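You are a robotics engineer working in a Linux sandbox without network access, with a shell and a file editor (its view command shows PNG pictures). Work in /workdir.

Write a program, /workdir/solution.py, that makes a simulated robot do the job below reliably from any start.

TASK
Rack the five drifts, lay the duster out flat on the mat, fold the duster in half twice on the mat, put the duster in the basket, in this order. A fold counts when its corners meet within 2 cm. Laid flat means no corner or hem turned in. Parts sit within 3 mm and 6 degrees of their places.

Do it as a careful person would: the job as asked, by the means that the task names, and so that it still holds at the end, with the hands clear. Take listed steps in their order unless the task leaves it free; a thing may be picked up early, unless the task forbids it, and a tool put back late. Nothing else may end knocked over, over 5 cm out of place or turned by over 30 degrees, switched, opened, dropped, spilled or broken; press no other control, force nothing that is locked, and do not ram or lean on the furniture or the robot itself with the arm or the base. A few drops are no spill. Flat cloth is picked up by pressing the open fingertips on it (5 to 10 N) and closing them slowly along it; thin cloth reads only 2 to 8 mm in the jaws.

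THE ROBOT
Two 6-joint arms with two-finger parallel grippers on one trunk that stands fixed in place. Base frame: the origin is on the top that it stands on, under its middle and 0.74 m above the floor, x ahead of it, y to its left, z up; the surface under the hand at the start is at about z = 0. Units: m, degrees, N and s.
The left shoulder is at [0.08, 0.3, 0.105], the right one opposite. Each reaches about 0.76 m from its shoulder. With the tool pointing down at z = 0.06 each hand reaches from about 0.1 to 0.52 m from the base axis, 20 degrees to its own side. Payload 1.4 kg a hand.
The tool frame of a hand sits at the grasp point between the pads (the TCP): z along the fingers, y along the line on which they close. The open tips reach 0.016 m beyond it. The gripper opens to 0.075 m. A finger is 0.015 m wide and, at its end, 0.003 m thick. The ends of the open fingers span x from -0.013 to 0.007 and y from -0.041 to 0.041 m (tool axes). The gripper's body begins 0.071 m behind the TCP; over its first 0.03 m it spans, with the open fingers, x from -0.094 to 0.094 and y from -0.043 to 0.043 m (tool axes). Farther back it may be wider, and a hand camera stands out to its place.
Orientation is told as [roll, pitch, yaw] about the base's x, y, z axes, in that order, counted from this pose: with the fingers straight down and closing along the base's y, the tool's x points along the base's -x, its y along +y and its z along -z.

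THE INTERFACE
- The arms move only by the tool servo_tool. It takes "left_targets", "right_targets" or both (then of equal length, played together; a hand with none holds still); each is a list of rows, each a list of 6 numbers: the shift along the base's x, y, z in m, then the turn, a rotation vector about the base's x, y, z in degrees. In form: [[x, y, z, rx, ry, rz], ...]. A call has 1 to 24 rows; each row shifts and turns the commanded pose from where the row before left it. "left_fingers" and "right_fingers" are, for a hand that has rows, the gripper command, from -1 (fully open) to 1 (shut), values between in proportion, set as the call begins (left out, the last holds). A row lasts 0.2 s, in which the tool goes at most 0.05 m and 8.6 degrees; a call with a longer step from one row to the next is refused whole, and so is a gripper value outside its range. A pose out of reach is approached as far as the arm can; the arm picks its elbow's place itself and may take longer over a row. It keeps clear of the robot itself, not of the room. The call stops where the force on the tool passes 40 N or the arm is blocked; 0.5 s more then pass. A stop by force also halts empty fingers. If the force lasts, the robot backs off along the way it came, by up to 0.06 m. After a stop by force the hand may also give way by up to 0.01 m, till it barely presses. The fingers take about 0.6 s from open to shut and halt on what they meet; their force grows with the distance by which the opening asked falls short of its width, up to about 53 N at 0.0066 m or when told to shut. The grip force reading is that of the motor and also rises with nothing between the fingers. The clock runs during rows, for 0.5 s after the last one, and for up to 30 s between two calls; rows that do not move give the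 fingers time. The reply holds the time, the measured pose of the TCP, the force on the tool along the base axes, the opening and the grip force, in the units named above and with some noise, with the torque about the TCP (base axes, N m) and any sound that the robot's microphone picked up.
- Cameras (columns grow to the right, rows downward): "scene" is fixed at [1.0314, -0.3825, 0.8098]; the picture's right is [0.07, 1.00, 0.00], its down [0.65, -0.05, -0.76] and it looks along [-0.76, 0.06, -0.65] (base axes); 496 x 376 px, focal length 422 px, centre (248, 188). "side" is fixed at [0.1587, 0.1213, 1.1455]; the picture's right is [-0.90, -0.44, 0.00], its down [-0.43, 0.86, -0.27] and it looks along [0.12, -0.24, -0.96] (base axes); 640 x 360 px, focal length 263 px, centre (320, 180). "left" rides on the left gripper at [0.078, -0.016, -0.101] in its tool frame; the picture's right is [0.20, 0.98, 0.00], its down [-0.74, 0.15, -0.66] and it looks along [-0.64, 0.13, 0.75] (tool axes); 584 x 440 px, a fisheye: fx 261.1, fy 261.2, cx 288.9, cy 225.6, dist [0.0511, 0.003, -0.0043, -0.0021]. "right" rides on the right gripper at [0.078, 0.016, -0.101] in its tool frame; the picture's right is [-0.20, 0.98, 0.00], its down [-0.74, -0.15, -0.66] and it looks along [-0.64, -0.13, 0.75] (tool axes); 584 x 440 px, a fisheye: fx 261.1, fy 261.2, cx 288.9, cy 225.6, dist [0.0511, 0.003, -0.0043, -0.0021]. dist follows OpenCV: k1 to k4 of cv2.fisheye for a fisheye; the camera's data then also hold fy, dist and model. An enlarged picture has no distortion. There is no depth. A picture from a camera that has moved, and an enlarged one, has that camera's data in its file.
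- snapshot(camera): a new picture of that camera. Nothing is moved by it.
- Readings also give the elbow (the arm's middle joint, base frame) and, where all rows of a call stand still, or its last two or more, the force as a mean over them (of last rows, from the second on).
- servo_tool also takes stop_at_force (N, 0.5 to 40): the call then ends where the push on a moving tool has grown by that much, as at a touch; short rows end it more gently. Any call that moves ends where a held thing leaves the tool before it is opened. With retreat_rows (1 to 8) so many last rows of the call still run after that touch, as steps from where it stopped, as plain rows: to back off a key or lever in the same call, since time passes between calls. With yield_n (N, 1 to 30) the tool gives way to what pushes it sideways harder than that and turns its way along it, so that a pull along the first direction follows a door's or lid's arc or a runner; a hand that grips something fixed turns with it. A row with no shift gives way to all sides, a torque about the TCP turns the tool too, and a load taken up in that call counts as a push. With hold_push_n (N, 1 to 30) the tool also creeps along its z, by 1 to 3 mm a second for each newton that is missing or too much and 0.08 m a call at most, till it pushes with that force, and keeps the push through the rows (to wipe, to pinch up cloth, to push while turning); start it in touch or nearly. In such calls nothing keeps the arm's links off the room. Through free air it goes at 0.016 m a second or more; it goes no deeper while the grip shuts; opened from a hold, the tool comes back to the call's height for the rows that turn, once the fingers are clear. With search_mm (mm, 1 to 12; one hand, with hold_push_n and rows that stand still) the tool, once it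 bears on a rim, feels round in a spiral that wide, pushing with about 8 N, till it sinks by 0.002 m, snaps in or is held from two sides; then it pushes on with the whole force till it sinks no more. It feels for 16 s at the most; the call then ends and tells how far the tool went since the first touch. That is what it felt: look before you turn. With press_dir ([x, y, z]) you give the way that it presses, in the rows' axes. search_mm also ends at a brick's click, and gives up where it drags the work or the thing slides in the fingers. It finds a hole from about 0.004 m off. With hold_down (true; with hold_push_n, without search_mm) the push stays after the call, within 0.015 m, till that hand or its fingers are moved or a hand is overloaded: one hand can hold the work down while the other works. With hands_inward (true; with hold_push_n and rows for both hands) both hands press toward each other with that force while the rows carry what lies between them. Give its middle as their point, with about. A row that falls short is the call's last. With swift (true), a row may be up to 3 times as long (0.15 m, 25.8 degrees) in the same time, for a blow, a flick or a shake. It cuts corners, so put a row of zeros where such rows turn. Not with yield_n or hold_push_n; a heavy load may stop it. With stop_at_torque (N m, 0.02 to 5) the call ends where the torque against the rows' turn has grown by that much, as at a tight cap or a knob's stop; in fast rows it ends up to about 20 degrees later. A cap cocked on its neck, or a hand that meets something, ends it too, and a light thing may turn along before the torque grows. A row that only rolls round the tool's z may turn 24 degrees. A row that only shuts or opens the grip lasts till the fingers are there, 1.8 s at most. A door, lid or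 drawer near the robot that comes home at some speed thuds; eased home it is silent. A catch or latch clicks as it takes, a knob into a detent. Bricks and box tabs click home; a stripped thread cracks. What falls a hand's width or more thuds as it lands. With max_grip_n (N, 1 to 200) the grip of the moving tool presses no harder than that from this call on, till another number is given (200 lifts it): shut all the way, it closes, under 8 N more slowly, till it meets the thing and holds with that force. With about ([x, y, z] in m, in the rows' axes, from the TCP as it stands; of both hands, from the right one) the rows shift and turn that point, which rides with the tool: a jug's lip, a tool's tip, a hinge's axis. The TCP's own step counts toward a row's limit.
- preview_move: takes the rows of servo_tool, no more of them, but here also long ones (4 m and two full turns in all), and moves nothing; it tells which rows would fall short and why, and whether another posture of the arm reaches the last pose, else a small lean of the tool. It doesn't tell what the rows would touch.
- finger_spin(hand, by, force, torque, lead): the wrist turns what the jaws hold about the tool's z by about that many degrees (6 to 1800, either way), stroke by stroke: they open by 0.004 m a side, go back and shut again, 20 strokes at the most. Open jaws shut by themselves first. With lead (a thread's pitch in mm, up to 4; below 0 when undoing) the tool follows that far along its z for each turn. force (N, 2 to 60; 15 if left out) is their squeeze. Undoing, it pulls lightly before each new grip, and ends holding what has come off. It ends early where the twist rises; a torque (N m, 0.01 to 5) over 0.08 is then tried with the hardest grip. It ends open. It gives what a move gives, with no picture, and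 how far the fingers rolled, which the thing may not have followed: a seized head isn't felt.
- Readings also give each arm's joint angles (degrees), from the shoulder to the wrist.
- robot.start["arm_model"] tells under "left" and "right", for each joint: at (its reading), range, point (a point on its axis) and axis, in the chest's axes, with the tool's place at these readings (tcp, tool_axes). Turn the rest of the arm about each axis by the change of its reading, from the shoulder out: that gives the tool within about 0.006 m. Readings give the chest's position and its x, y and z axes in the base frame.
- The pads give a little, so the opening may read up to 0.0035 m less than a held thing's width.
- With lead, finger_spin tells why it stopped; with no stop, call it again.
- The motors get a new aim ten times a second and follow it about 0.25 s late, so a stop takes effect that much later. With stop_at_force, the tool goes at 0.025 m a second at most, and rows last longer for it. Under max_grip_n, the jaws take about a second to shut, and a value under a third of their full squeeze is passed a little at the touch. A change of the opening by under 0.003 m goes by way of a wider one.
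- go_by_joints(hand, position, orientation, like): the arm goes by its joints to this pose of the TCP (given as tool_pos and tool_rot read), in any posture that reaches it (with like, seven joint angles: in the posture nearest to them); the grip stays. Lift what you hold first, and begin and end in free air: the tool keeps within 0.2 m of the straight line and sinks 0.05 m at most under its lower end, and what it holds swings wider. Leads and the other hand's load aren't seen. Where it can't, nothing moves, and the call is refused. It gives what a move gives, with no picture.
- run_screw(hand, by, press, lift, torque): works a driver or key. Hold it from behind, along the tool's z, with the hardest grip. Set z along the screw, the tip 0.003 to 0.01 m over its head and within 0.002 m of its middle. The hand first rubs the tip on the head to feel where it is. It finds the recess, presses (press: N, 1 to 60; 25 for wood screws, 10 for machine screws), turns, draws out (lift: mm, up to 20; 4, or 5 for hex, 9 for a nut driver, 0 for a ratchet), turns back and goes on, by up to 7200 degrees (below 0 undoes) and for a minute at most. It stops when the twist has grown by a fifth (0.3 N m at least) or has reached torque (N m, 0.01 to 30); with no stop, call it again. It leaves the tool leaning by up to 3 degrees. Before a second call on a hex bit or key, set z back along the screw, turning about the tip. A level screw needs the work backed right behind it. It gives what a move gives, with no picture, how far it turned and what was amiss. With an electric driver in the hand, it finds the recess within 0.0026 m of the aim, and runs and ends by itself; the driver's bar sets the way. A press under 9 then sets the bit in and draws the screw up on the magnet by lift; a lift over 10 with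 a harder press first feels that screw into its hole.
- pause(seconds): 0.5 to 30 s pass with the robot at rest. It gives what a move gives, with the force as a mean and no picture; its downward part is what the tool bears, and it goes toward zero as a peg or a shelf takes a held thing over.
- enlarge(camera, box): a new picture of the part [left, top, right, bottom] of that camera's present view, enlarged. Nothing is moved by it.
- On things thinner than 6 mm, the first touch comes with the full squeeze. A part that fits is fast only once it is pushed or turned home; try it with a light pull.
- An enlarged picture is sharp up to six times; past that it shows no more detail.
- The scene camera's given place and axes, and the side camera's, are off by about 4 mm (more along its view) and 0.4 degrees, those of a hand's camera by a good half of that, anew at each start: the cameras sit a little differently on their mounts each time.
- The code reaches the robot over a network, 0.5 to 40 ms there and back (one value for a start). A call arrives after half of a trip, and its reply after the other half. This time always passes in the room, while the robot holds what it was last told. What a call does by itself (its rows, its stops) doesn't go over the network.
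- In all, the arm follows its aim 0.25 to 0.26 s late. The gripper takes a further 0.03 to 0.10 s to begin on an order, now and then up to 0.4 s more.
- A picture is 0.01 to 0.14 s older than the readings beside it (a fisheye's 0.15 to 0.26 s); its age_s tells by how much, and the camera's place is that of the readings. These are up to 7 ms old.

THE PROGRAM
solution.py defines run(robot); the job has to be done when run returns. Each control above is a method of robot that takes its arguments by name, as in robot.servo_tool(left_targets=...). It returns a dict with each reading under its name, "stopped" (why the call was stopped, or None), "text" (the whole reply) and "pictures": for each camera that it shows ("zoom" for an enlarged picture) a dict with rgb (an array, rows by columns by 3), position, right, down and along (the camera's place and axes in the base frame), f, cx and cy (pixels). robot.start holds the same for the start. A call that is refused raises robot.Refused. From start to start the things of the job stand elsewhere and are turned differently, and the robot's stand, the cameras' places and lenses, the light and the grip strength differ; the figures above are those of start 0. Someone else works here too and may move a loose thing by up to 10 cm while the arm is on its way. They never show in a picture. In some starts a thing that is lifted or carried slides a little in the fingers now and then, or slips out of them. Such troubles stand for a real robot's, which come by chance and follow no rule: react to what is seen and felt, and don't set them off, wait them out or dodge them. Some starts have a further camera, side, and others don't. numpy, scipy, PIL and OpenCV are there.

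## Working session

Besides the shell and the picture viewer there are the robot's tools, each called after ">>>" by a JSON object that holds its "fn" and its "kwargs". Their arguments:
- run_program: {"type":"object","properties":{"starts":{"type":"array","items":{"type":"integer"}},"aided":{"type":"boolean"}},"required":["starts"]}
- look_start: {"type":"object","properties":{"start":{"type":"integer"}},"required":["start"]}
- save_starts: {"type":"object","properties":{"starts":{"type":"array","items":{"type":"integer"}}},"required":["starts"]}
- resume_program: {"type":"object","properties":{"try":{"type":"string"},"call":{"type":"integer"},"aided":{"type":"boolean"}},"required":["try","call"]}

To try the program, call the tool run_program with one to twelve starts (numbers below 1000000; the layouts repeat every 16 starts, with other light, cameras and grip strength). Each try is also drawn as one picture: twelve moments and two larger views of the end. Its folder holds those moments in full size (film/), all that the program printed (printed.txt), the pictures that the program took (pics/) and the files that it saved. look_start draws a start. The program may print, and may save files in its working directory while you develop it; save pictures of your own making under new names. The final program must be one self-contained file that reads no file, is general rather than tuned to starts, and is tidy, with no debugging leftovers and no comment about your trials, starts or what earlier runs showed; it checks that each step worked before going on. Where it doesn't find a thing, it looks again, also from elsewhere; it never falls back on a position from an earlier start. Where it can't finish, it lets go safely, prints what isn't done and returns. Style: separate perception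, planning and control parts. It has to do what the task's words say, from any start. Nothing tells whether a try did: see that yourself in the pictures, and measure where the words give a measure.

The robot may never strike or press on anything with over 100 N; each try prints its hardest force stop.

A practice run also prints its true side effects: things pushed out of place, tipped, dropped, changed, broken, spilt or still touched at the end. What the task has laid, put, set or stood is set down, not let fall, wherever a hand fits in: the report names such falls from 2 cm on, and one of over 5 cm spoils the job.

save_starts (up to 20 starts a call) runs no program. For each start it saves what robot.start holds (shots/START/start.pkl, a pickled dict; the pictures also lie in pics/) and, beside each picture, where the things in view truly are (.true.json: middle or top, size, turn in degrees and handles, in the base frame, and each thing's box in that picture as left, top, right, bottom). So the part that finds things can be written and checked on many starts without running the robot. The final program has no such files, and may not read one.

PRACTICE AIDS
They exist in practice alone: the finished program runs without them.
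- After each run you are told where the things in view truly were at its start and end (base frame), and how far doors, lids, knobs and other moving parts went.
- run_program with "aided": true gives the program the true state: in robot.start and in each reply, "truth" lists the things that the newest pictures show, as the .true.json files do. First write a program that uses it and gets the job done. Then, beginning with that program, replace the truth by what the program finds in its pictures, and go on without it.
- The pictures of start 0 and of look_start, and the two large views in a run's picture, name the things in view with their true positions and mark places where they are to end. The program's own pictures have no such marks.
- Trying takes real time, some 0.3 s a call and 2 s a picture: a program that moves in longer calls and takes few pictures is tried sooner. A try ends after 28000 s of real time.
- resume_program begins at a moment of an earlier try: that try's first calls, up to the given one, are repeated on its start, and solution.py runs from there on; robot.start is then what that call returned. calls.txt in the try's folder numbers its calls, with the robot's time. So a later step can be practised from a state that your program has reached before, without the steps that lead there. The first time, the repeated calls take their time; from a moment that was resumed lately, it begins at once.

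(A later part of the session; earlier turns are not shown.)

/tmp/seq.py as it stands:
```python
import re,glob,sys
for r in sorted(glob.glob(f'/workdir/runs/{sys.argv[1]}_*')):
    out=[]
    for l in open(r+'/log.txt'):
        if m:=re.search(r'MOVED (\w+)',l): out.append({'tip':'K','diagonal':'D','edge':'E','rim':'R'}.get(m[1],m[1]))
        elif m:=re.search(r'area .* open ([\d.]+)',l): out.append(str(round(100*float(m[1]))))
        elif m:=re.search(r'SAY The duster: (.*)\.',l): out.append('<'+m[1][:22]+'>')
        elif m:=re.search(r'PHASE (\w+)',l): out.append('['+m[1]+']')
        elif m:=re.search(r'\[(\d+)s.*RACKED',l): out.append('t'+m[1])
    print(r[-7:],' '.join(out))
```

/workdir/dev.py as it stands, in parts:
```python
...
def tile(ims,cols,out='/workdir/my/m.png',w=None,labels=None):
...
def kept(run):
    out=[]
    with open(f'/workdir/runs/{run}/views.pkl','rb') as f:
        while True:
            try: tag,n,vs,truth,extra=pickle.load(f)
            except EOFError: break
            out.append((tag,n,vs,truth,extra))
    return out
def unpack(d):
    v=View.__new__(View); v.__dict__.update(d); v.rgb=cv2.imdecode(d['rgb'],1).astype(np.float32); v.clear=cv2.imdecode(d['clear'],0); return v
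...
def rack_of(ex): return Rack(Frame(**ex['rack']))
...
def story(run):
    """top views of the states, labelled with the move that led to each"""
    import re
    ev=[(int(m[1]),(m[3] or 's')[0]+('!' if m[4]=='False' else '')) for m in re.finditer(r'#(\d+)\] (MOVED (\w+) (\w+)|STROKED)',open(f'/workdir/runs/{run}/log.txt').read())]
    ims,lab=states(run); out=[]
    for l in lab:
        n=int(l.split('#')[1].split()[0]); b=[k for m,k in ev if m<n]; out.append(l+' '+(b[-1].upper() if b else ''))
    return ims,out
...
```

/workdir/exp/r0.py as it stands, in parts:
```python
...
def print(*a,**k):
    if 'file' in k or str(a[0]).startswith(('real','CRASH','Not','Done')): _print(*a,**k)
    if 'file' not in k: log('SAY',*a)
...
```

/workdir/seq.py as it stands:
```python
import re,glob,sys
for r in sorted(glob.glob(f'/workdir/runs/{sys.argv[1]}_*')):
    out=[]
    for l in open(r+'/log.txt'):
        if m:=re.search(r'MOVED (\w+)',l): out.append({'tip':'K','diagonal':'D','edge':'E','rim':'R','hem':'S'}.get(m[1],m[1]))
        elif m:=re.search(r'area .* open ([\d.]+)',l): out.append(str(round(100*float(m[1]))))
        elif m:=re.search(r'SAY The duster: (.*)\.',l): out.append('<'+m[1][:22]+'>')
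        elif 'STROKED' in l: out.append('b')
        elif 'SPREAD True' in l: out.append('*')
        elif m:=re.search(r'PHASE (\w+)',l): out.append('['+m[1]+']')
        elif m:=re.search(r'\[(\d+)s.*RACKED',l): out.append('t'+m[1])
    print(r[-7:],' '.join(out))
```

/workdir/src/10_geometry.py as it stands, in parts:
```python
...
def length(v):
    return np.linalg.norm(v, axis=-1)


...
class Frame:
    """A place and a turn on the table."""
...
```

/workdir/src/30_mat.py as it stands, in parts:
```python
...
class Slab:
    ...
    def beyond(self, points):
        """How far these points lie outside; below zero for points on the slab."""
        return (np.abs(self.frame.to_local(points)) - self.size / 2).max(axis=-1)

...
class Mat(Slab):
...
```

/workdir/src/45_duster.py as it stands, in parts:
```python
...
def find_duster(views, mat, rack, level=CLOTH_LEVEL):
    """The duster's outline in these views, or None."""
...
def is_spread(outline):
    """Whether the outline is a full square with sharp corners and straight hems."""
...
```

```bash
cd /workdir; python3 seq.py 055; grep -n -E "orange|RACKED|STOPPED" runs/055_start115/log.txt | cut -c1-220 | tail; grep -B3 -A3 STOPPED runs/055_start106/log.txt runs/055_start116/log.txt | cut -c1-220
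```

```text
tart106 [flatten] 23 K 49 D 42 K 43 K 28 K 38 D 38 E 52 <too little of it lies > 35 K 31 K 42 D 49 E 51 <too little of it lies > 36 K 40 D 43 E 76 66 b 96 b 96 b 97 S 69
tart107 [flatten] 21 K 27 K 33 K 53 D 45 E 63 59 <the way was blocked> 59 <the way was blocked> 59 <the way was blocked> 59 K 59 K 47 D 47 E 64 63 b 89 S 64 59 b 100 b 100 b 100 [fold] fold 53 51 b 49 b 49 b 48 [fold_again] 34 26 27 [stow] [done]
tart108 [flatten] 18 K 30 K 48 D 45 E 33 <too little of it lies > 28 K 40 D 47 E 51 <too little of it lies > 32 K 49 D 47 E 49 <too little of it lies > 36 K 48 K 37 D 46 E 67 66 b 82 S 68 63 b 99 b
tart109 [flatten] 21 K 33 K 25 K 40 D 50 K 30 D 30 K 40 D 31 K 32 K 34 D 44 E 55 53 b 83 b 92 S 66 62 b 95 b 98 b
tart110 [flatten] 19 K 36 K 37 D 45 E 60 57 <the way was blocked> 57 <the way was blocked> 57 <the way was blocked> 57 K 42 D 53 E <the move was cut short> 42 K 59 <the way was blocked> 59 <the way was blocked> 59 K 51 D 47 E 68 67 b 78 <the way was blocked>
tart111 [flatten] 20 K 33 K 34 D 50 E 53 <too little of it lies > 28 K 32 K 47 D 47 E 55 51 b 95 S 50 <too little of it lies > 37 K 47 D 47 E 74 72 b 96 b 98 b 97 [fold] fold 50 49 [fold_again] 34 25 26 [stow] [done]
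tart112 [flatten] 20 K 27 K 40 D 50 E 33 <too little of it lies > 26 K 32 K 49 D 46 E 73 71 b 92 b 91 S 81 75 b 95 S 81 74 b 95 b 93 S 80 74 b 94 b
tart113 [flatten] 23 K 37 K 47 D 45 E 78 78 b 99 b 99 b 99 S 76 71 b 100 b 99 b 99 S 76 71 b 98 b 100 b 100 S 78 72 b 100 b
tart114 [flatten] 20 K 35 K 43 D 47 E 66 63 b 81 S 63 57 b 99 b 99 b 100 S 78 71 b 100 b 100 S 79 73 b 100 b 100 b 100 D 42 E 64
tart115 [flatten] 19 K 36 K 41 K 24 K 36 D 32 K 39 D 51 E 58 55 b 57 <the way was blocked> 57 <the way was blocked> 57 K 44 D 45 E 60 58 <the way was blocked> 58 <the way was blocked> 58 <the way was blocked> 58 K
tart116 [flatten] 25 K 24 K 12 K 29 K 33 D 32 K 48 D 44 E 50 <too little of it lies > 30 K 45 D 50 E 38 <too little of it lies > 30 K 38 D 49 E 65 63 b 76 b 83 S 59 53 b
tart117 [flatten] 20 K 37 K 47 D 50 E 67 61 b 84 S 69 63 b 100 b 100 S 78 71 b 99 b 100 S 76 70 b 90 D 46 E 68 67 b 89 S <the fingers missed it> 82 b
23:[131s #131] SAY The orange drift: it is not where it was.
runs/055_start106/log.txt-[295s #265] MOVED tip True {'right': ([172.9, -454.4], 56, 0, 0.055, 11)}
runs/055_start106/log.txt-[307s #271]   down {'right': ([172.6, -453.6, -0.8], 0.3)}
runs/055_start106/log.txt-[309s #272]   press {'right': ([172.5, -453.8, -2.6], 13.6, 0.3)}
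runs/055_start106/log.txt:[310s #273]   STOPPED: stopped in row 1 (right hand): the force on the tool passed its limit at 40 N (the readings are from after the stop); the commanded pose is now the measured one
runs/055_start106/log.txt-[311s #274]   shut {'right': (0.0022, 52.1)}
runs/055_start106/log.txt-[331s #285] STATE TRUE [[0.217, -0.403, 0.004], [0.232, -0.108, 0.022], [0.235, -0.379, 0.014], [0.371, -0.413, 0.027]] 0.43 0.052
runs/055_start106/log.txt-[331s #285]   area 0.42 [229.8, 296.5] 02:32 open 0.43 [([217.6, -400.6], 0.34), ([420.1, -406.6], 0.39), ([436.6, -369.1], 0.39), ([235.6, -111.1], 0.17)]
--
runs/055_start116/log.txt-[400s #297] MOVED edge True {'left': ([179.8, -87.9], -75, 0, 0.055, 15), 'right': ([309.0, -291.5], -4, 5, 0.055, 7)}
runs/055_start116/log.txt-[411s #303]   down {'left': ([180.4, -85.5, 9.0], 0.1), 'right': ([307.9, -292.0, 3.7], -0.1)}
runs/055_start116/log.txt-[413s #304]   press {'left': ([180.5, -85.5, 9.1], 10.6, 0.2), 'right': ([307.9, -292.1, 3.4], 10.7, -0.1)}
runs/055_start116/log.txt:[421s #306]   STOPPED: stopped in row 4 (right hand): the held thing left the tool; the commanded pose is now the measured one
runs/055_start116/log.txt-[422s #307]   shut {'left': (0.0028, 58.8), 'right': (0.0, 19.5)}
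runs/055_start116/log.txt-[425s #309]   down {'right': ([304.8, -290.2, 5.2], 1.3)}
runs/055_start116/log.txt-[427s #310]   press {'right': ([304.6, -290.4, 3.6], 10.1, 1.3)}
--
runs/055_start116/log.txt-[464s #334] MOVED tip True {'right': ([314.1, -168.6], -73, 0, 0.055, 10)}
runs/055_start116/log.txt-[474s #340]   down {'right': ([312.0, -169.8, 1.4], -0.8)}
runs/055_start116/log.txt-[475s #341]   press {'right': ([312.0, -169.7, 1.2], 9.5, -0.8)}
runs/055_start116/log.txt:[476s #342]   STOPPED: stopped in row 1 (right hand): the force on the tool passed its limit at 40 N (the readings are from after the stop); the commanded pose is now the measured one
runs/055_start116/log.txt-[477s #343]   shut {'right': (0.0022, 58.9)}
runs/055_start116/log.txt-[498s #354] STATE TRUE [[0.308, -0.346, 0.006], [0.232, -0.12, 0.01], [0.249, -0.412, 0.01], [0.374, -0.517, 0.004]] 0.45 0.034
runs/055_start116/log.txt-[498s #354]   area 0.45 [172.8, 415.5] 02:89 open 0.45 [([228.1, -422.1], 0.42), ([372.1, -513.6], 0.29), ([412.6, -420.6], 0.42), ([231.1, -117.6], 0.15)]
```

```bash
cd /workdir && python3 - <<'F'
from dev import *
I=[];L=[]
for s in (108,109,113):
    i,l=story(f'055_start{s}'); I+=i;L+=l; p=-len(I)%8; I+=[I[0]*0]*p; L+=['']*p
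tile(I,8,w=230,labels=L)
F
```

```text
(no output)
```

View /workdir/my/m.png

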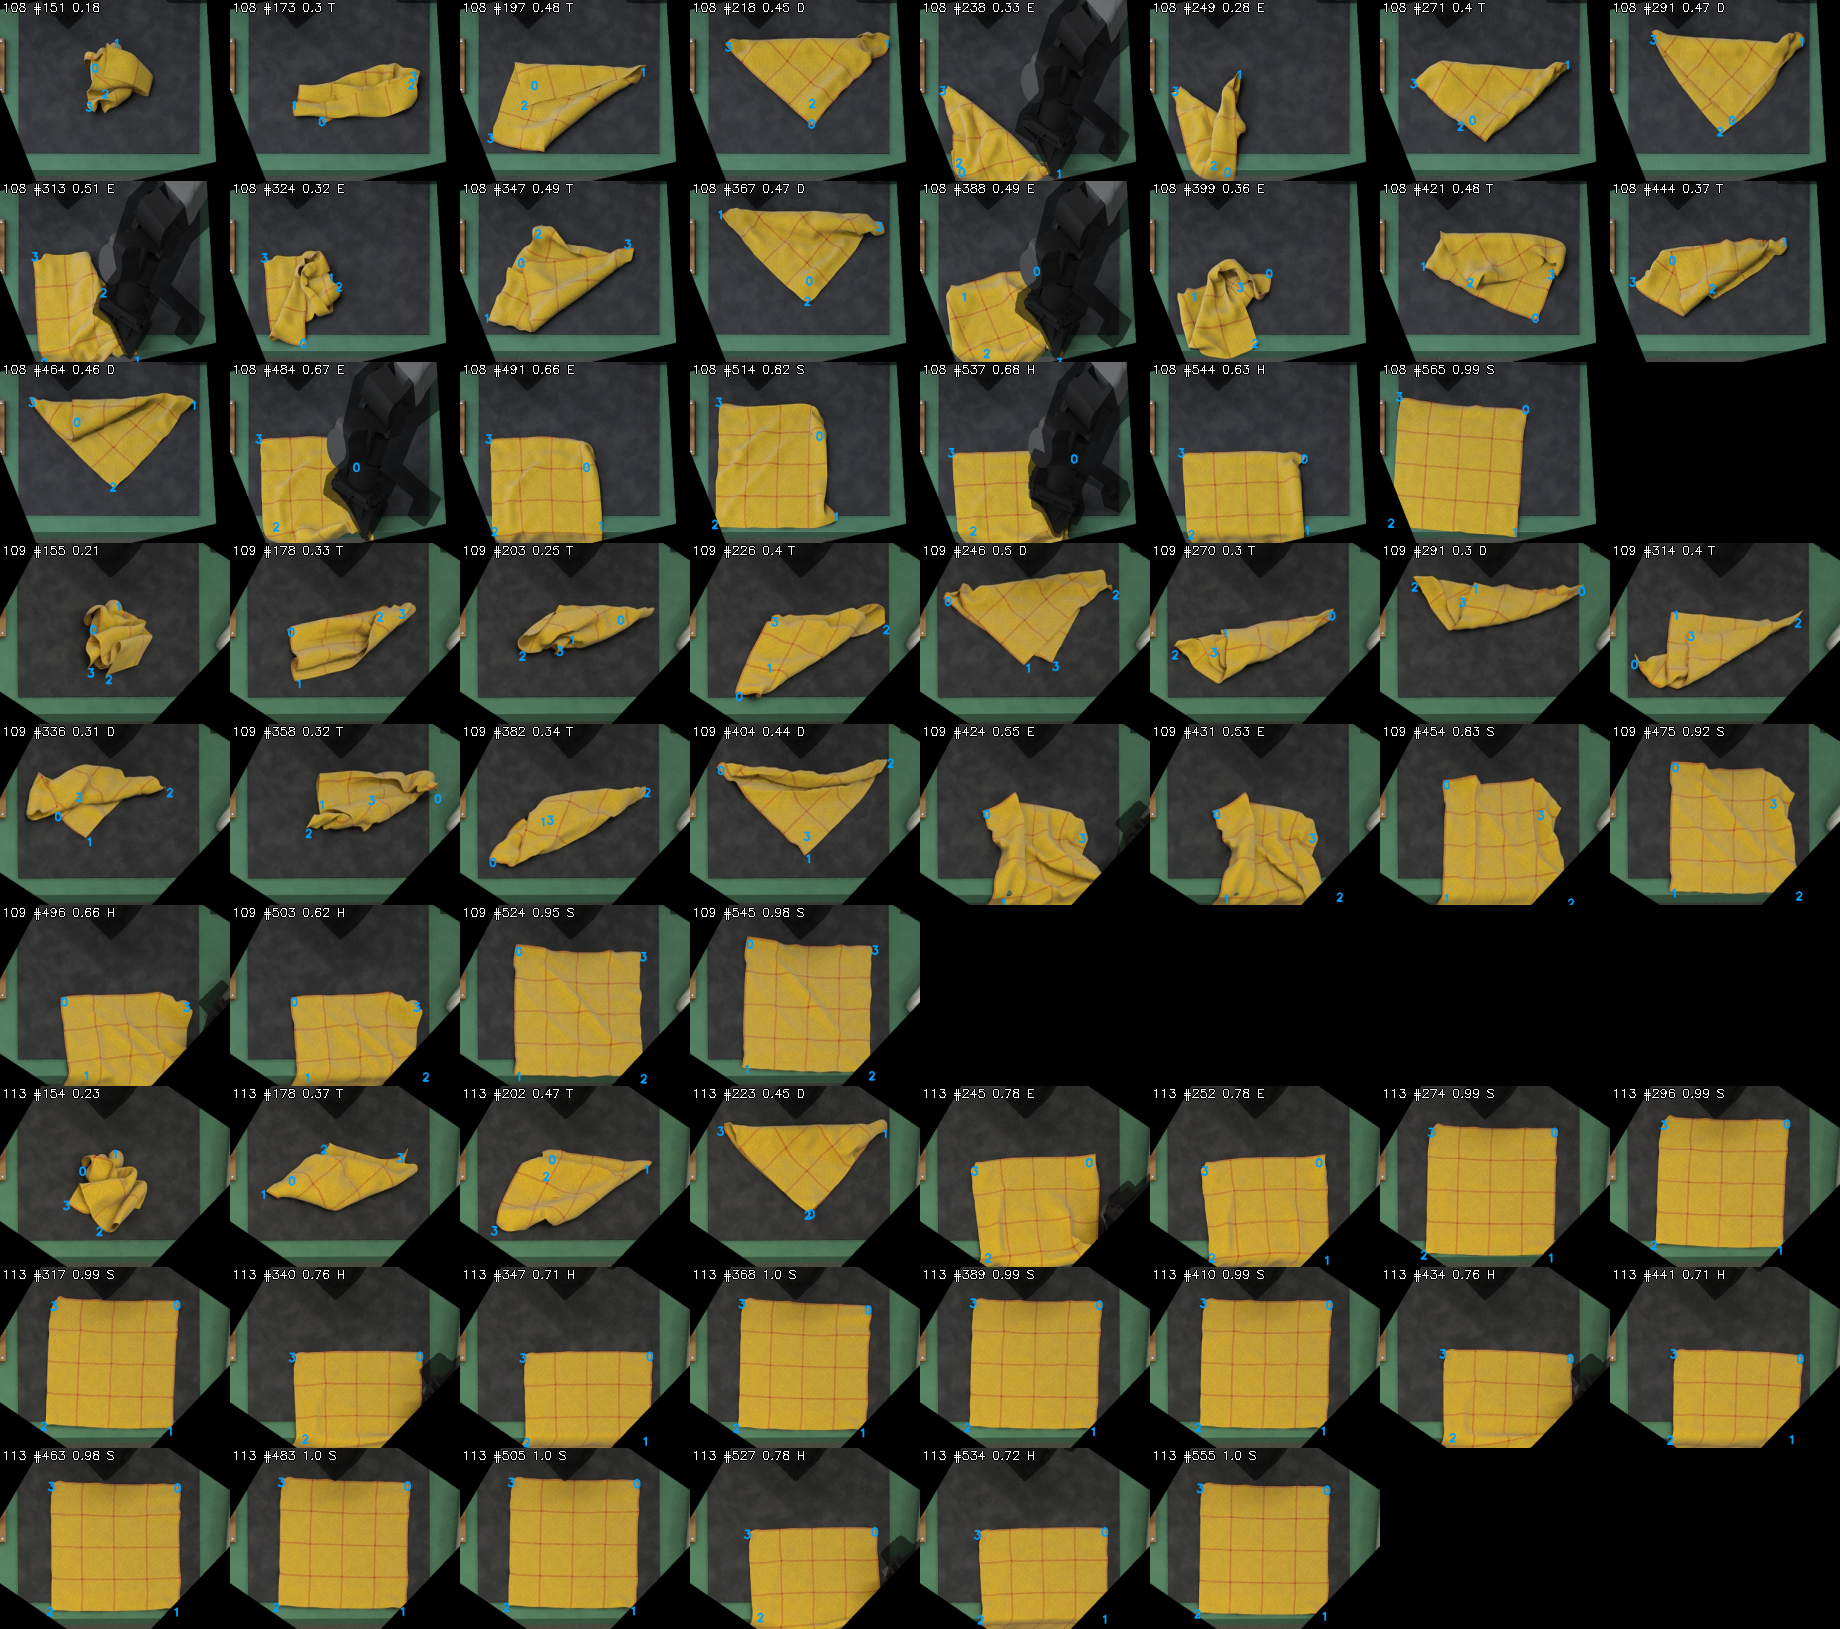

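```bash
cd /workdir; python3 - <<'F'
from dev import *
import re
for s in (106,107,109,111,112,113,114,117):
    run=f'055_start{s}'
    for tag,n,vs,tr,ex in kept(run):
        if tag=='state' and tr['duster']['lies_open']>0.93:
            mat=Mat(Frame(**ex['mat'])); o=find_duster([unpack(v) for v in vs],mat,rack_of(ex))
            cs=[t for t in o.tips if t.cover<0.36]; p=np.array([t.point for t in cs])
            print(s,n,tr['duster']['lies_open'],'top',tr['duster']['top_z'],'area %.3f'%o.area,'cov',[round(float(t.cover),2) for t in o.tips],'side %.3f'%length(p-np.roll(p,1,axis=0)).min(),'bend %.3f'%max(map(o.bend_between,cs,cs[1:]+cs[:1])),'beyond %.3f'%mat.beyond(o.rim).max(),'xmin %.3f'%o.rim[:,0].min(),is_spread(o))
F
grep -E "STROKED|drag" runs/055_start113/log.txt | cut -c1-330 | head -12; cat runs/055_start115/log.txt | head -40 | cut -c1-250
```

```text
106 584 0.96 top 0.019 area 0.972 cov [0.36, 0.29, 0.38, 0.29] side 0.263 bend 0.194 beyond 0.039 xmin 0.162 False
106 606 0.96 top 0.018 area 0.995 cov [0.37, 0.28, 0.38, 0.29] side 0.435 bend 0.199 beyond 0.036 xmin 0.143 False
106 626 0.97 top 0.019 area 1.006 cov [0.36, 0.26, 0.38, 0.3] side 0.442 bend 0.198 beyond 0.036 xmin 0.135 False
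107 546 1.0 top 0.012 area 1.048 cov [0.3, 0.3, 0.3, 0.29] side 0.308 bend 0.006 beyond 0.030 xmin 0.135 True
107 567 1.0 top 0.011 area 1.054 cov [0.28, 0.28, 0.3, 0.29] side 0.311 bend 0.006 beyond 0.017 xmin 0.127 True
107 586 1.0 top 0.011 area 1.051 cov [0.29, 0.28, 0.31, 0.29] side 0.309 bend 0.006 beyond 0.015 xmin 0.121 True
109 524 0.95 top 0.013 area 0.994 cov [0.3, 0.32, 0.29, 0.29, 0.45, 0.4] side 0.299 bend 0.044 beyond 0.040 xmin 0.140 False
109 545 0.98 top 0.014 area 1.017 cov [0.33, 0.34, 0.29, 0.29, 0.42, 0.4, 0.41] side 0.303 bend 0.057 beyond 0.037 xmin 0.121 False
111 377 0.95 top 0.018 area 0.923 cov [0.32, 0.27, 0.3, 0.33] side 0.266 bend 0.010 beyond 0.039 xmin 0.159 False
111 503 0.96 top 0.018 area 0.953 cov [0.31, 0.29, 0.24, 0.41] side 0.288 bend 0.190 beyond 0.040 xmin 0.163 False
111 525 0.98 top 0.019 area 1.003 cov [0.32, 0.31, 0.29, 0.35] side 0.284 bend 0.014 beyond 0.030 xmin 0.136 False
111 545 0.97 top 0.02 area 1.001 cov [0.3, 0.31, 0.29, 0.31, 0.46] side 0.293 bend 0.006 beyond 0.022 xmin 0.130 True
112 424 0.95 top 0.029 area 0.987 cov [0.31, 0.39, 0.34, 0.28, 0.3] side 0.260 bend 0.038 beyond 0.012 xmin 0.118 False
112 473 0.95 top 0.035 area 0.988 cov [0.39, 0.34, 0.3, 0.3] side 0.305 bend 0.196 beyond 0.028 xmin 0.140 False
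112 544 0.94 top 0.03 area 0.972 cov [0.35, 0.31, 0.29, 0.3] side 0.289 bend 0.019 beyond 0.031 xmin 0.133 False
113 274 0.99 top 0.018 area 1.038 cov [0.34, 0.3, 0.29, 0.3] side 0.302 bend 0.015 beyond 0.038 xmin 0.140 False
113 296 0.99 top 0.018 area 1.038 cov [0.35, 0.3, 0.29, 0.3, 0.45] side 0.299 bend 0.017 beyond 0.018 xmin 0.115 False
113 317 0.99 top 0.018 area 1.039 cov [0.35, 0.3, 0.28, 0.3, 0.45] side 0.299 bend 0.017 beyond 0.020 xmin 0.115 False
113 368 1.0 top 0.013 area 1.036 cov [0.34, 0.33, 0.31, 0.3] side 0.302 bend 0.012 beyond 0.023 xmin 0.118 False
113 389 0.99 top 0.013 area 1.040 cov [0.34, 0.33, 0.31, 0.29] side 0.308 bend 0.010 beyond 0.020 xmin 0.119 False
113 410 0.99 top 0.013 area 1.039 cov [0.34, 0.33, 0.31, 0.3, 0.45] side 0.306 bend 0.010 beyond 0.019 xmin 0.119 False
113 463 0.98 top 0.013 area 1.039 cov [0.33, 0.33, 0.3, 0.3] side 0.305 bend 0.010 beyond 0.022 xmin 0.122 True
113 483 1.0 top 0.014 area 1.048 cov [0.34, 0.31, 0.31, 0.29] side 0.308 bend 0.009 beyond 0.017 xmin 0.113 False
113 505 1.0 top 0.014 area 1.049 cov [0.34, 0.33, 0.31, 0.3] side 0.305 bend 0.013 beyond 0.017 xmin 0.113 False
113 555 1.0 top 0.013 area 1.051 cov [0.32, 0.31, 0.29, 0.3] side 0.306 bend 0.009 beyond 0.032 xmin 0.131 True
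114 333 0.99 top 0.021 area 1.017 cov [0.3, 0.28, 0.34, 0.36] side 0.299 bend 0.010 beyond 0.039 xmin 0.150 False
114 354 0.99 top 0.014 area 1.042 cov [0.27, 0.29, 0.34, 0.31] side 0.306 bend 0.009 beyond 0.022 xmin 0.122 False
114 375 1.0 top 0.015 area 1.046 cov [0.27, 0.29, 0.34, 0.31] side 0.305 bend 0.009 beyond 0.016 xmin 0.117 False
114 424 1.0 top 0.016 area 1.045 cov [0.29, 0.29, 0.32, 0.32] side 0.305 bend 0.008 beyond 0.036 xmin 0.140 True
114 444 1.0 top 0.014 area 1.052 cov [0.28, 0.3, 0.34, 0.3] side 0.305 bend 0.007 beyond 0.015 xmin 0.119 False
114 494 1.0 top 0.012 area 1.051 cov [0.28, 0.28, 0.33, 0.31] side 0.307 bend 0.009 beyond 0.039 xmin 0.137 True
114 515 1.0 top 0.014 area 1.058 cov [0.27, 0.28, 0.35, 0.3] side 0.305 bend 0.009 beyond 0.018 xmin 0.122 False
114 535 1.0 top 0.014 area 1.058 cov [0.27, 0.3, 0.35, 0.29] side 0.307 bend 0.009 beyond 0.015 xmin 0.119 False
117 327 1.0 top 0.012 area 1.042 cov [0.35, 0.28, 0.3, 0.32] side 0.302 bend 0.011 beyond 0.024 xmin 0.129 False
117 347 1.0 top 0.013 area 1.052 cov [0.36, 0.28, 0.28, 0.31] side 0.303 bend 0.013 beyond 0.012 xmin 0.116 False
117 405 0.99 top 0.013 area 1.036 cov [0.36, 0.29, 0.27, 0.3] side 0.303 bend 0.012 beyond 0.020 xmin 0.132 False
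117 426 1.0 top 0.013 area 1.048 cov [0.37, 0.31, 0.28, 0.3] side 0.306 bend 0.217 beyond 0.013 xmin 0.123 False
[336s #262]   drag True {'left': ([252.6, -167.6, 8.5], [2.5, -2.6, 8.3], [62.0, 55.0, 47.0, 67.0, 88.0, 53.0], [-0.0, -1.0, 2.0, -3.0, 0.0, -1.0]), 'right': ([268.3, -411.7, 4.2], [0.4, 0.0, 4.3], [-22.0, 4.0, 124.0, 50.0, 89.0, -47.0], [0.0, 1.0, 2.0, -2.0, -0.0, -0.0])}
[341s #264]   drag True {'left': ([174.1, -169.4, 9.5], [2.6, 2.7, 4.1], [72.0, 54.0, 46.0, 75.0, 94.0, 64.0], [1.0, 2.0, -0.0, 5.0, -3.0, 1.0]), 'right': ([201.9, -428.0, 8.4], [8.9, 0.6, 10.5], [-49.0, -4.0, 131.0, 57.0, 71.0, -77.0], [-1.0, 1.0, 4.0, 8.0, 7.0, 0.0])}
[348s #266]   drag True {'left': ([147.6, -155.6, 10.3], [3.4, -6.0, 2.5], [73.0, 54.0, 48.0, 78.0, 90.0, 64.0], [0.0, -2.0, 1.0, 2.0, -1.0, 0.0]), 'right': ([168.7, -424.1, 9.0], [5.5, -3.0, 4.8], [-50.0, -6.0, 133.0, 61.0, 77.0, -76.0], [-0.0, -0.0, 2.0, 4.0, 3.0, 1.0])}
[351s #268] STROKED {'left': ([254.1, -169.7], [-103.7, 14.5], [-3.7, -0.2]), 'right': ([269.1, -411.2], [-118.5, -2.0], [17.6, -11.3])}
[373s #284]   drag True {'left': ([191.0, -165.1, 9.4], [1.8, -5.3, 7.9], [69.0, 53.0, 49.0, 72.0, 89.0, 59.0], [-0.0, -0.0, 2.0, -2.0, 1.0, 1.0]), 'right': ([185.3, -415.7, 4.2], [-0.2, 0.6, 10.9], [-32.0, -12.0, 140.0, 51.0, 89.0, -58.0], [-0.0, 1.0, 1.0, -2.0, -0.0, -1.0])}
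[376s #286]   drag True {'left': ([183.1, -163.4, 10.2], [7.1, -3.2, 7.0], [71.0, 52.0, 50.0, 73.0, 93.0, 63.0], [2.0, 0.0, 2.0, 5.0, -3.0, 1.0]), 'right': ([168.0, -419.5, 6.9], [2.4, 1.9, 2.8], [-40.0, -6.0, 134.0, 59.0, 85.0, -66.0], [-1.0, 2.0, 1.0, 3.0, 1.0, -2.0])}
[383s #288]   drag True {'left': ([148.0, -147.7, 11.1], [2.1, -5.1, 0.5], [73.0, 52.0, 51.0, 77.0, 89.0, 63.0], [0.0, -2.0, 1.0, 1.0, -1.0, 1.0]), 'right': ([148.0, -413.2, 12.1], [1.3, -2.0, 0.7], [-41.0, -8.0, 136.0, 62.0, 87.0, -67.0], [-0.0, -0.0, 2.0, -0.0, 1.0, -0.0])}
[386s #290] STROKED {'left': ([191.1, -165.2], [-40.7, 18.1], [-2.6, -0.5]), 'right': ([185.1, -415.7], [-35.1, 2.0], [-1.8, 1.0])}
[406s #305]   drag True {'left': ([169.4, -163.7, 9.2], [-1.7, 6.5, 0.1], [71.0, 61.0, 34.0, 84.0, 90.0, 61.0], [0.0, 2.0, 0.0, 0.0, 1.0, 0.0]), 'right': ([157.8, -409.9, 6.9], [1.3, -0.4, 15.9], [-44.0, -8.0, 136.0, 60.0, 82.0, -69.0], [1.0, 2.0, 2.0, -3.0, -0.0, 0.0])}
[410s #307]   drag True {'left': ([168.1, -164.2, 10.4], [4.7, -4.1, 9.0], [72.0, 52.0, 50.0, 73.0, 91.0, 63.0], [1.0, 1.0, 1.0, 3.0, 0.0, 1.0]), 'right': ([143.6, -408.5, 13.2], [0.1, 2.5, -1.6], [-50.0, -4.0, 133.0, 67.0, 79.0, -76.0], [0.0, 2.0, -0.0, -1.0, -1.0, -1.0])}
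[416s #309]   drag True {'left': ([149.1, -154.0, 16.1], [2.7, -6.0, 0.6], [73.0, 52.0, 50.0, 77.0, 89.0, 63.0], [0.0, -2.0, -2.0, 2.0, -1.0, 1.0]), 'right': ([147.6, -410.2, 18.9], [1.2, -2.2, -0.2], [-49.0, -8.0, 134.0, 66.0, 79.0, -76.0], [0.0, 1.0, 2.0, -3.0, -0.0, -0.0])}
[420s #311] STROKED {'left': ([170.1, -162.2], [-19.5, 15.4], [-1.7, -8.3]), 'right': ([161.1, -412.7], [-10.8, -0.8], [-3.9, 5.2])}
[5s #6] SURVEY [0 0 0 0 0] [(0, 0, 0), (1, 1, 0), (2, 2, 0), (3, 1, 0), (4, 1, 0)]
[13s #13]   FING 1  chg [2.2, 0.3, 0.0] err [0.1, 0.5, 0.3] tilt 0 2.2 slant -2 head [0.6, 1.1, -11.2]
[16s #16]   FING 1  chg [2.5, -1.5, 3.3] err [0.1, 0.9, 3.9] tilt 2 2.1 slant -3 head [2.3, 1.7, -13.2]
[23s #22]   DOWN [-1.1, 0.9, 11.0] [2.3, -3.6, 6.2]
[28s #28] SURVEY [0 1 0 0 0] [(0, 1, 0), (2, 3, 0), (3, 2, 0), (4, 4, 0)]
[38s #37]   FING 3  chg [0.8, 0.4, 0.8] err [0.7, 1.5, 0.9] tilt 0 1.7 slant -2 head [-2.4, 1.4, -8.8]
[41s #40]   FING 3  chg [-0.9, -0.1, 0.0] err [-0.5, 0.1, 2.3] tilt 2 1.1 slant -3 head [-1.7, 1.1, -9.2]
[48s #46]   DOWN [-0.5, -0.8, 9.4] [-1.7, -1.3, -0.1]
[52s #52] SURVEY [0 1 0 1 0] [(0, 1, 0), (2, 3, 0), (4, 1, 0)]
[62s #61]   FING 0  chg [2.0, -0.4, -0.0] err [-0.8, -1.6, -0.9] tilt 0 0.6 slant 8 head [-8.4, 1.8, -14.6]
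[64s #64]   FING 0  chg [-1.9, 0.7, -3.4] err [-0.6, 0.3, -2.5] tilt 2 1.3 slant 6 head [-9.9, 1.9, -11.4]
[71s #70]   DOWN [-1.3, 2.4, 22.2] [1.7, -1.1, 13.2]
[72s #73]   FING 0  chg [-0.2, 1.2, 2.4] err [1.1, -1.1, 0.3] tilt 2 1.4 slant 6 head [-6.5, 1.9, -15.3]
[79s #78]   DOWN [0.7, 0.3, 9.6] [1.5, -2.6, 6.7]
[83s #84] SURVEY [1 1 0 1 0] [(2, 2, 0), (4, 1, 0)]
[92s #92]   FING 2  chg [1.6, 0.5, -0.1] err [1.5, -0.1, 0.1] tilt 1 0.7 slant 12 head [-2.5, 1.6, -3.2]
[94s #95]   FING 2  chg [-2.6, 5.5, -0.4] err [-1.3, 4.3, 0.5] tilt 1 2.8 slant 13 head [-4.4, 2.3, -2.4]
[100s #100]   DOWN [1.3, 0.1, 8.7] [-0.1, -0.3, 0.3]
[105s #106] SURVEY [1 1 1 1 0] [(4, 4, 0)]
[114s #114]   FING 4  chg [4.4, -4.3, 2.8] err [2.3, -4.8, -5.6] tilt 0 0.5 slant 43 head [-18.1, 1.9, -0.4]
[120s #117]   DOWN [162.9, 30.2, -2.8] [-1.2, 0.2, 4.4]
[128s #127] SURVEY [1 1 1 1 0] [(4, 3, 0)]
[131s #131] SAY The orange drift: it is not where it was.
[134s #135] SURVEY [1 1 1 1 0] [(4, 5, 0)]
[144s #144]   FING 4  chg [3.0, 2.4, 0.4] err [1.6, 1.1, 0.6] tilt 0 1.2 slant 14 head [-3.8, 3.2, -6.0]
[147s #147]   FING 4  chg [-0.9, 2.4, -0.5] err [-1.2, 3.0, 0.0] tilt 2 0.8 slant 12 head [-3.3, 3.3, -6.0]
[154s #153]   DOWN [1.5, -4.9, 25.8] [-0.1, 0.7, 12.4]
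[155s #156]   FING 4  chg [0.2, -0.9, -1.9] err [1.8, -1.8, -0.5] tilt 2 0.9 slant 12 head [-2.2, 3.3, -6.4]
[161s #161]   DOWN [1.2, -2.1, 13.0] [0.6, -0.5, 4.3]
[166s #167] SURVEY [1 1 1 1 1] []
[168s #169] PHASE flatten 01:85 02:91 03:99 open 0.19
[172s #174] STATE TRUE [[0.202, -0.308, 0.004], [0.167, -0.231, 0.004], [0.257, -0.293, 0.075], [0.284, -0.364, 0.004]] 0.19 0.078
[172s #174]   area 0.18 [147.8, 184.4] 01:85 02:91 03:99 open 0.19 [([188.5, -332.5], 0.35), ([283.0, -368.5], 0.32), ([310.0, -320.5], 0.34), ([271.0, -187.0], 0.32), ([157.0, -242.5], 0.28)]
[172s #176] MOVED tip True {'right': ([272.4, -349.2], -241, 15, 0.055, 25)}
[187s #183]   down {'right': ([269.8, -350.0, 7.9], 0.3)}
[188s #184]   press {'right': ([269.8, -350.0, 8.3], 8.4, 0.3)}
[194s #187]   shut {'right': (0.0031, 26.6)}
[215s #198] STATE TRUE [[0.25, -0.422, 0.022], [0.332, -0.463, 0.004], [0.278, -0.189, 0.055], [0.248, -0.148, 0.004]] 0.36 0.055
[215s #198]   area 0.36 [144.5, 334.7] 01:93 23:72 open 0.36 [([245.5, -430.0], 0.31), ([311.5, -479.5], 0.27), ([380.5, -415.0], 0.37), ([326.5, -232.0], 0.46), ([277.0, -169.0], 0.39), ([223.0, -157.0], 0.27)]
[215s #200] MOVED tip True {'right': ([314.5, -457.7], 82, 0, 0.055, 11)}
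```

```bash
cd /workdir && sed -n 1,20p src/80_racking.py; sed -n 44,170p src/80_racking.py; grep -n "def is_seated" -B2 -A14 src/40_drifts.py; cat exp/r0.py
```

```text
# ======================================================================================
# The job: racking the drifts
# ======================================================================================


class Mishap(Exception):
    """A step did not work as planned; the job lets go, looks again and goes on."""


class GiveUp(Exception):
    """The job cannot be finished."""


def need(result, trouble):
    if not result:
        raise Mishap(trouble)
    return result


    def run(self):
        failures = np.zeros(len(DRIFT_WIDTHS))
        for _ in range(24):
            self.survey()
            if self.rack.filled.all():
                return
            grasps = [grasp_for(RIGHT, self.drifts[i], self.balls(i)) for i in np.flatnonzero(~self.rack.filled)]
            _, grasp, drift = min(grasps, key=lambda grasp: (not self.in_the_way(grasp[2]) or failures[grasp[2].index] > 3,
                                                             grasp[0] + 40 * failures[grasp[2].index]))
            try:
                self.pick_up(drift, grasp)
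                if SLANTS_TO_RACK[0] - 3 < slant(self.held) < SLANTS_TO_RACK[1] + 3:
                    self.insert()
            except Mishap as mishap:
                print(f"The {DRIFT_NAMES[drift.index]} drift: {mishap}.")
                failures[drift.index] += 1
            self.free_hands()
        raise GiveUp("not all the drifts would go in")

    def seated(self, index):
        return Drift(index, at_height(self.rack.socket(index), self.rack.top + DRIFT_LENGTH / 2), UP)

    def in_the_way(self, drift):
        """Whether a drift has come to lie among the tubes."""
        return self.rack.beyond(drift.centre) < 0

    def balls(self, index):
        return obstacles([drift for i, drift in self.drifts.items() if i != index], self.rack)

    def survey(self):
        """Finds all the drifts, looking from more sides for as long as one of them is in doubt."""
        rig, rack, paints, support = self.rig, self.rack, [], {}
        middle = at_height(rack.frame.to_base([0.07, 0.0]), 0.02)
        for aside, reach in ((-20, 0.22), (20, 0.22), (0, 0.3), (45, 0.35), (-40, 0.35)):
            rig.travel({RIGHT: overlooking(RIGHT, arm_bearing(RIGHT, rack.frame.centre) + aside)}, opening=JAW_SPAN)
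            paints += map(Paints, [rig.look(RIGHT), *(rig.look_closer(camera, middle, reach) for camera in rig.fixed)])
            for index in [i for i in range(len(DRIFT_WIDTHS)) if support.get(i, 0) < 1.5]:
                rack.filled[index] = is_there(self.seated(index), paints)
                support[index], self.drifts[index] = (np.inf, self.seated(index)) if rack.filled[index] else find_drift(index, paints)
            if min(support.values()) >= 1.5:
                return
        if min(support.values()) < 0.7:
            raise GiveUp(f"the {DRIFT_NAMES[min(support, key=support.get)]} drift was not found")

    def holding(self):
        return self.held is not None and abs(self.rig.opening(RIGHT) - 2 * self.held.radius + 0.001) < 0.004

    def between_fingers(self, drift, doubt):
        """Where a drift that is near its expected place between the fingers is, in tool axes, or None."""
        view = self.rig.look_closer(RIGHT, drift.centre, 0.05)
        view.clear[:] = 1
        seen = fitted(drift, Paints(view), doubt, 0.006)
        return seen and seen.in_tool(self.rig.pose(RIGHT))

    def under_hand(self, drift):
        """The drift as it is seen with the hand just above it."""
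        paints = [Paints(self.rig.look(RIGHT))]
        seen = fitted(drift, paints[0], (0.008, 0.003, 0.5) if drift.axis[2] == 1 else (0.005, 0.008, 6.0), 0.01)
        if not seen:
            paints += [Paints(self.rig.look_closer(camera, drift.centre, 0.15)) for camera in self.rig.fixed]
            support, seen = find_drift(drift.index, paints)
            need(support > 0.3 and length(seen.centre - drift.centre) < 0.012, "it is not where it was")
        return seen

    def pick_up(self, drift, grasp):
        rig, width = self.rig, 2 * drift.radius
        need(rig.travel({RIGHT: within_reach(RIGHT, grasp.moved(0.045 * UP))}, opening=width + 0.035), "the way was blocked")
        seen = self.under_hand(drift)
        if drift.axis[2] < 0.5:
            _, grasp, seen = grasp_for(RIGHT, at_rest(seen), self.balls(drift.index))
        else:
            grasp = grasp.moved(seen.centre - drift.centre)
        near = {RIGHT: within_reach(RIGHT, grasp.moved(0.028 * UP))}
        rig.line(near, opening=width + WIDE_MARGIN)
        rig.settle(near, within=0.003, tries=2)
        need(rig.line({RIGHT: grasp}, speed=2 * CREEP if drift.axis[2] > 0.9 else CREEP, free=False), "the hand met something")
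        rig.hold([RIGHT], opening=0.0)
        self.held = clamped(seen.in_tool(rig.pose(RIGHT)))
        need(self.holding(), "the fingers missed it")
        self.held = self.between_fingers(self.held.in_base(rig.pose(RIGHT)), (0.002, 0.001, 1.0)) or self.held

    def insert(self):
        """Lowers the held drift into its tube; where it meets the lip, lifts it and aims anew."""
        rig, rack = self.rig, self.rack
        floor = at_height(rack.socket(self.held.index), rack.top)
        seat, depth = standing_pose(RIGHT, self.held, floor, self.balls(self.held.index)), rack.LIP - rack.top
        need(rig.travel({RIGHT: seat.moved((depth + 0.022) * UP)}) and self.holding(), "it did not get to the rack")
        allowance = -0.001 * unit(across(seat.axes[:, 1]))
        for _ in range(5):
            self.held = self.between_fingers(self.held.in_base(rig.pose(RIGHT)), (0.0012, 0.003, 2.0)) or self.held
            seat = plumbed(seat, self.held, floor + at_height(allowance, 0.0))
            rig.move({RIGHT: [seat.moved((depth + 0.011) * UP)]}, CREEP)
            rig.look(RIGHT)
            rig.settle({RIGHT: seat.moved((depth + 0.005) * UP)}, within=0.0015)
            rig.line({RIGHT: seat}, speed=CREEP, free=False)
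            need(self.holding(), "it slipped out of the fingers")
            off = self.held.in_base(rig.pose(RIGHT)).foot - floor
            if off[2] < depth / 2 and length(off[:2]) < 0.0045:
                rack.filled[self.held.index] = True
                self.let_go()
                return
            allowance = np.clip(0.7 * (allowance - off[:2]), -0.004, 0.004)
            rig.line({RIGHT: seat.moved((depth + 0.018) * UP)})
        raise Mishap("it would not go into its tube")

    def free_hands(self):
        """Sets down a drift that is still held, and leaves the hand open and clear."""
        if self.holding():
            pose = regrasp_pose(RIGHT, self.held, self.rack, self.balls(self.held.index))
            self.rig.travel({RIGHT: pose.moved(0.03 * UP)})
            self.rig.look(RIGHT)
            self.rig.line({RIGHT: pose.moved(-0.003 * UP)}, speed=CREEP, free=False)
        if self.held:
            self.let_go()

    def let_go(self):
        self.rig.hold([RIGHT], opening=min(max(2 * self.held.radius, self.rig.opening(RIGHT)) + 0.014, JAW_SPAN))
        self.rig.line({RIGHT: self.rig.pose(RIGHT).moved(0.04 * UP)})
        self.held = None
def true_drift(i,rack):
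    t=SPY.truth.get(DRIFT_NAMES[i]+' bearing drift')
    if t and 'mat' in SPY.truth: return at_height(rack.frame.to_base(np.array(t['centre'][:2])-SPY.truth['mat']['top'][:2]+[0.005,0.335]),t['centre'][2]),t['tilt']
    return np.full(3,np.nan),None
mm=lambda v:(1000*np.asarray(v)).round(1).tolist()
def after(cls,name):
    old=getattr(cls,name)
    def deco(f):
        def g(s,*a,**k):
            r=old(s,*a,**k); f(s,r,*a,**k); return r
        setattr(cls,name,g)
    return deco
_print=print
def print(*a,**k):
    if 'file' in k or str(a[0]).startswith(('real','CRASH','Not','Done')): _print(*a,**k)
    if 'file' not in k: log('SAY',*a)
@after(Racking,'survey')
def _(s,r): log('SURVEY',s.rack.filled*1,[(i,round(1000*float(np.nan_to_num(length(d.centre-true_drift(i,s.rack)[0])))),round(float(np.degrees(np.arccos(d.axis[2]))))) for i,d in s.drifts.items() if not s.rack.filled[i]])
@after(Racking,'between_fingers')
def _(s,r,d,doubt):
    P=s.rig.pose(RIGHT); t,tl=true_drift(d.index,s.rack); b=(r or d.in_tool(P)).in_base(P)
    log('  FING',d.index,'NONE' if r is None else '','chg',mm(b.foot-d.foot),'err',mm(b.centre-t),'tilt',tl,round(float(np.degrees(np.arccos(min(1,b.axis[2])))),1),'slant',round(slant(b.in_tool(P))),'head',mm(b.in_tool(P).head))
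@after(Rig,'line')
def _(s,r,*a,**k):
    R=globals().get('RK')
    if R and R.held and k.get('speed')==CREEP: log('  DOWN',mm(R.held.in_base(s.pose(RIGHT)).foot-at_height(R.rack.socket(R.held.index),0)),SPY.last['right_wrist_force'])
@after(Racking,'__init__')
def _(s,r,*a): globals()['RK']=s
```

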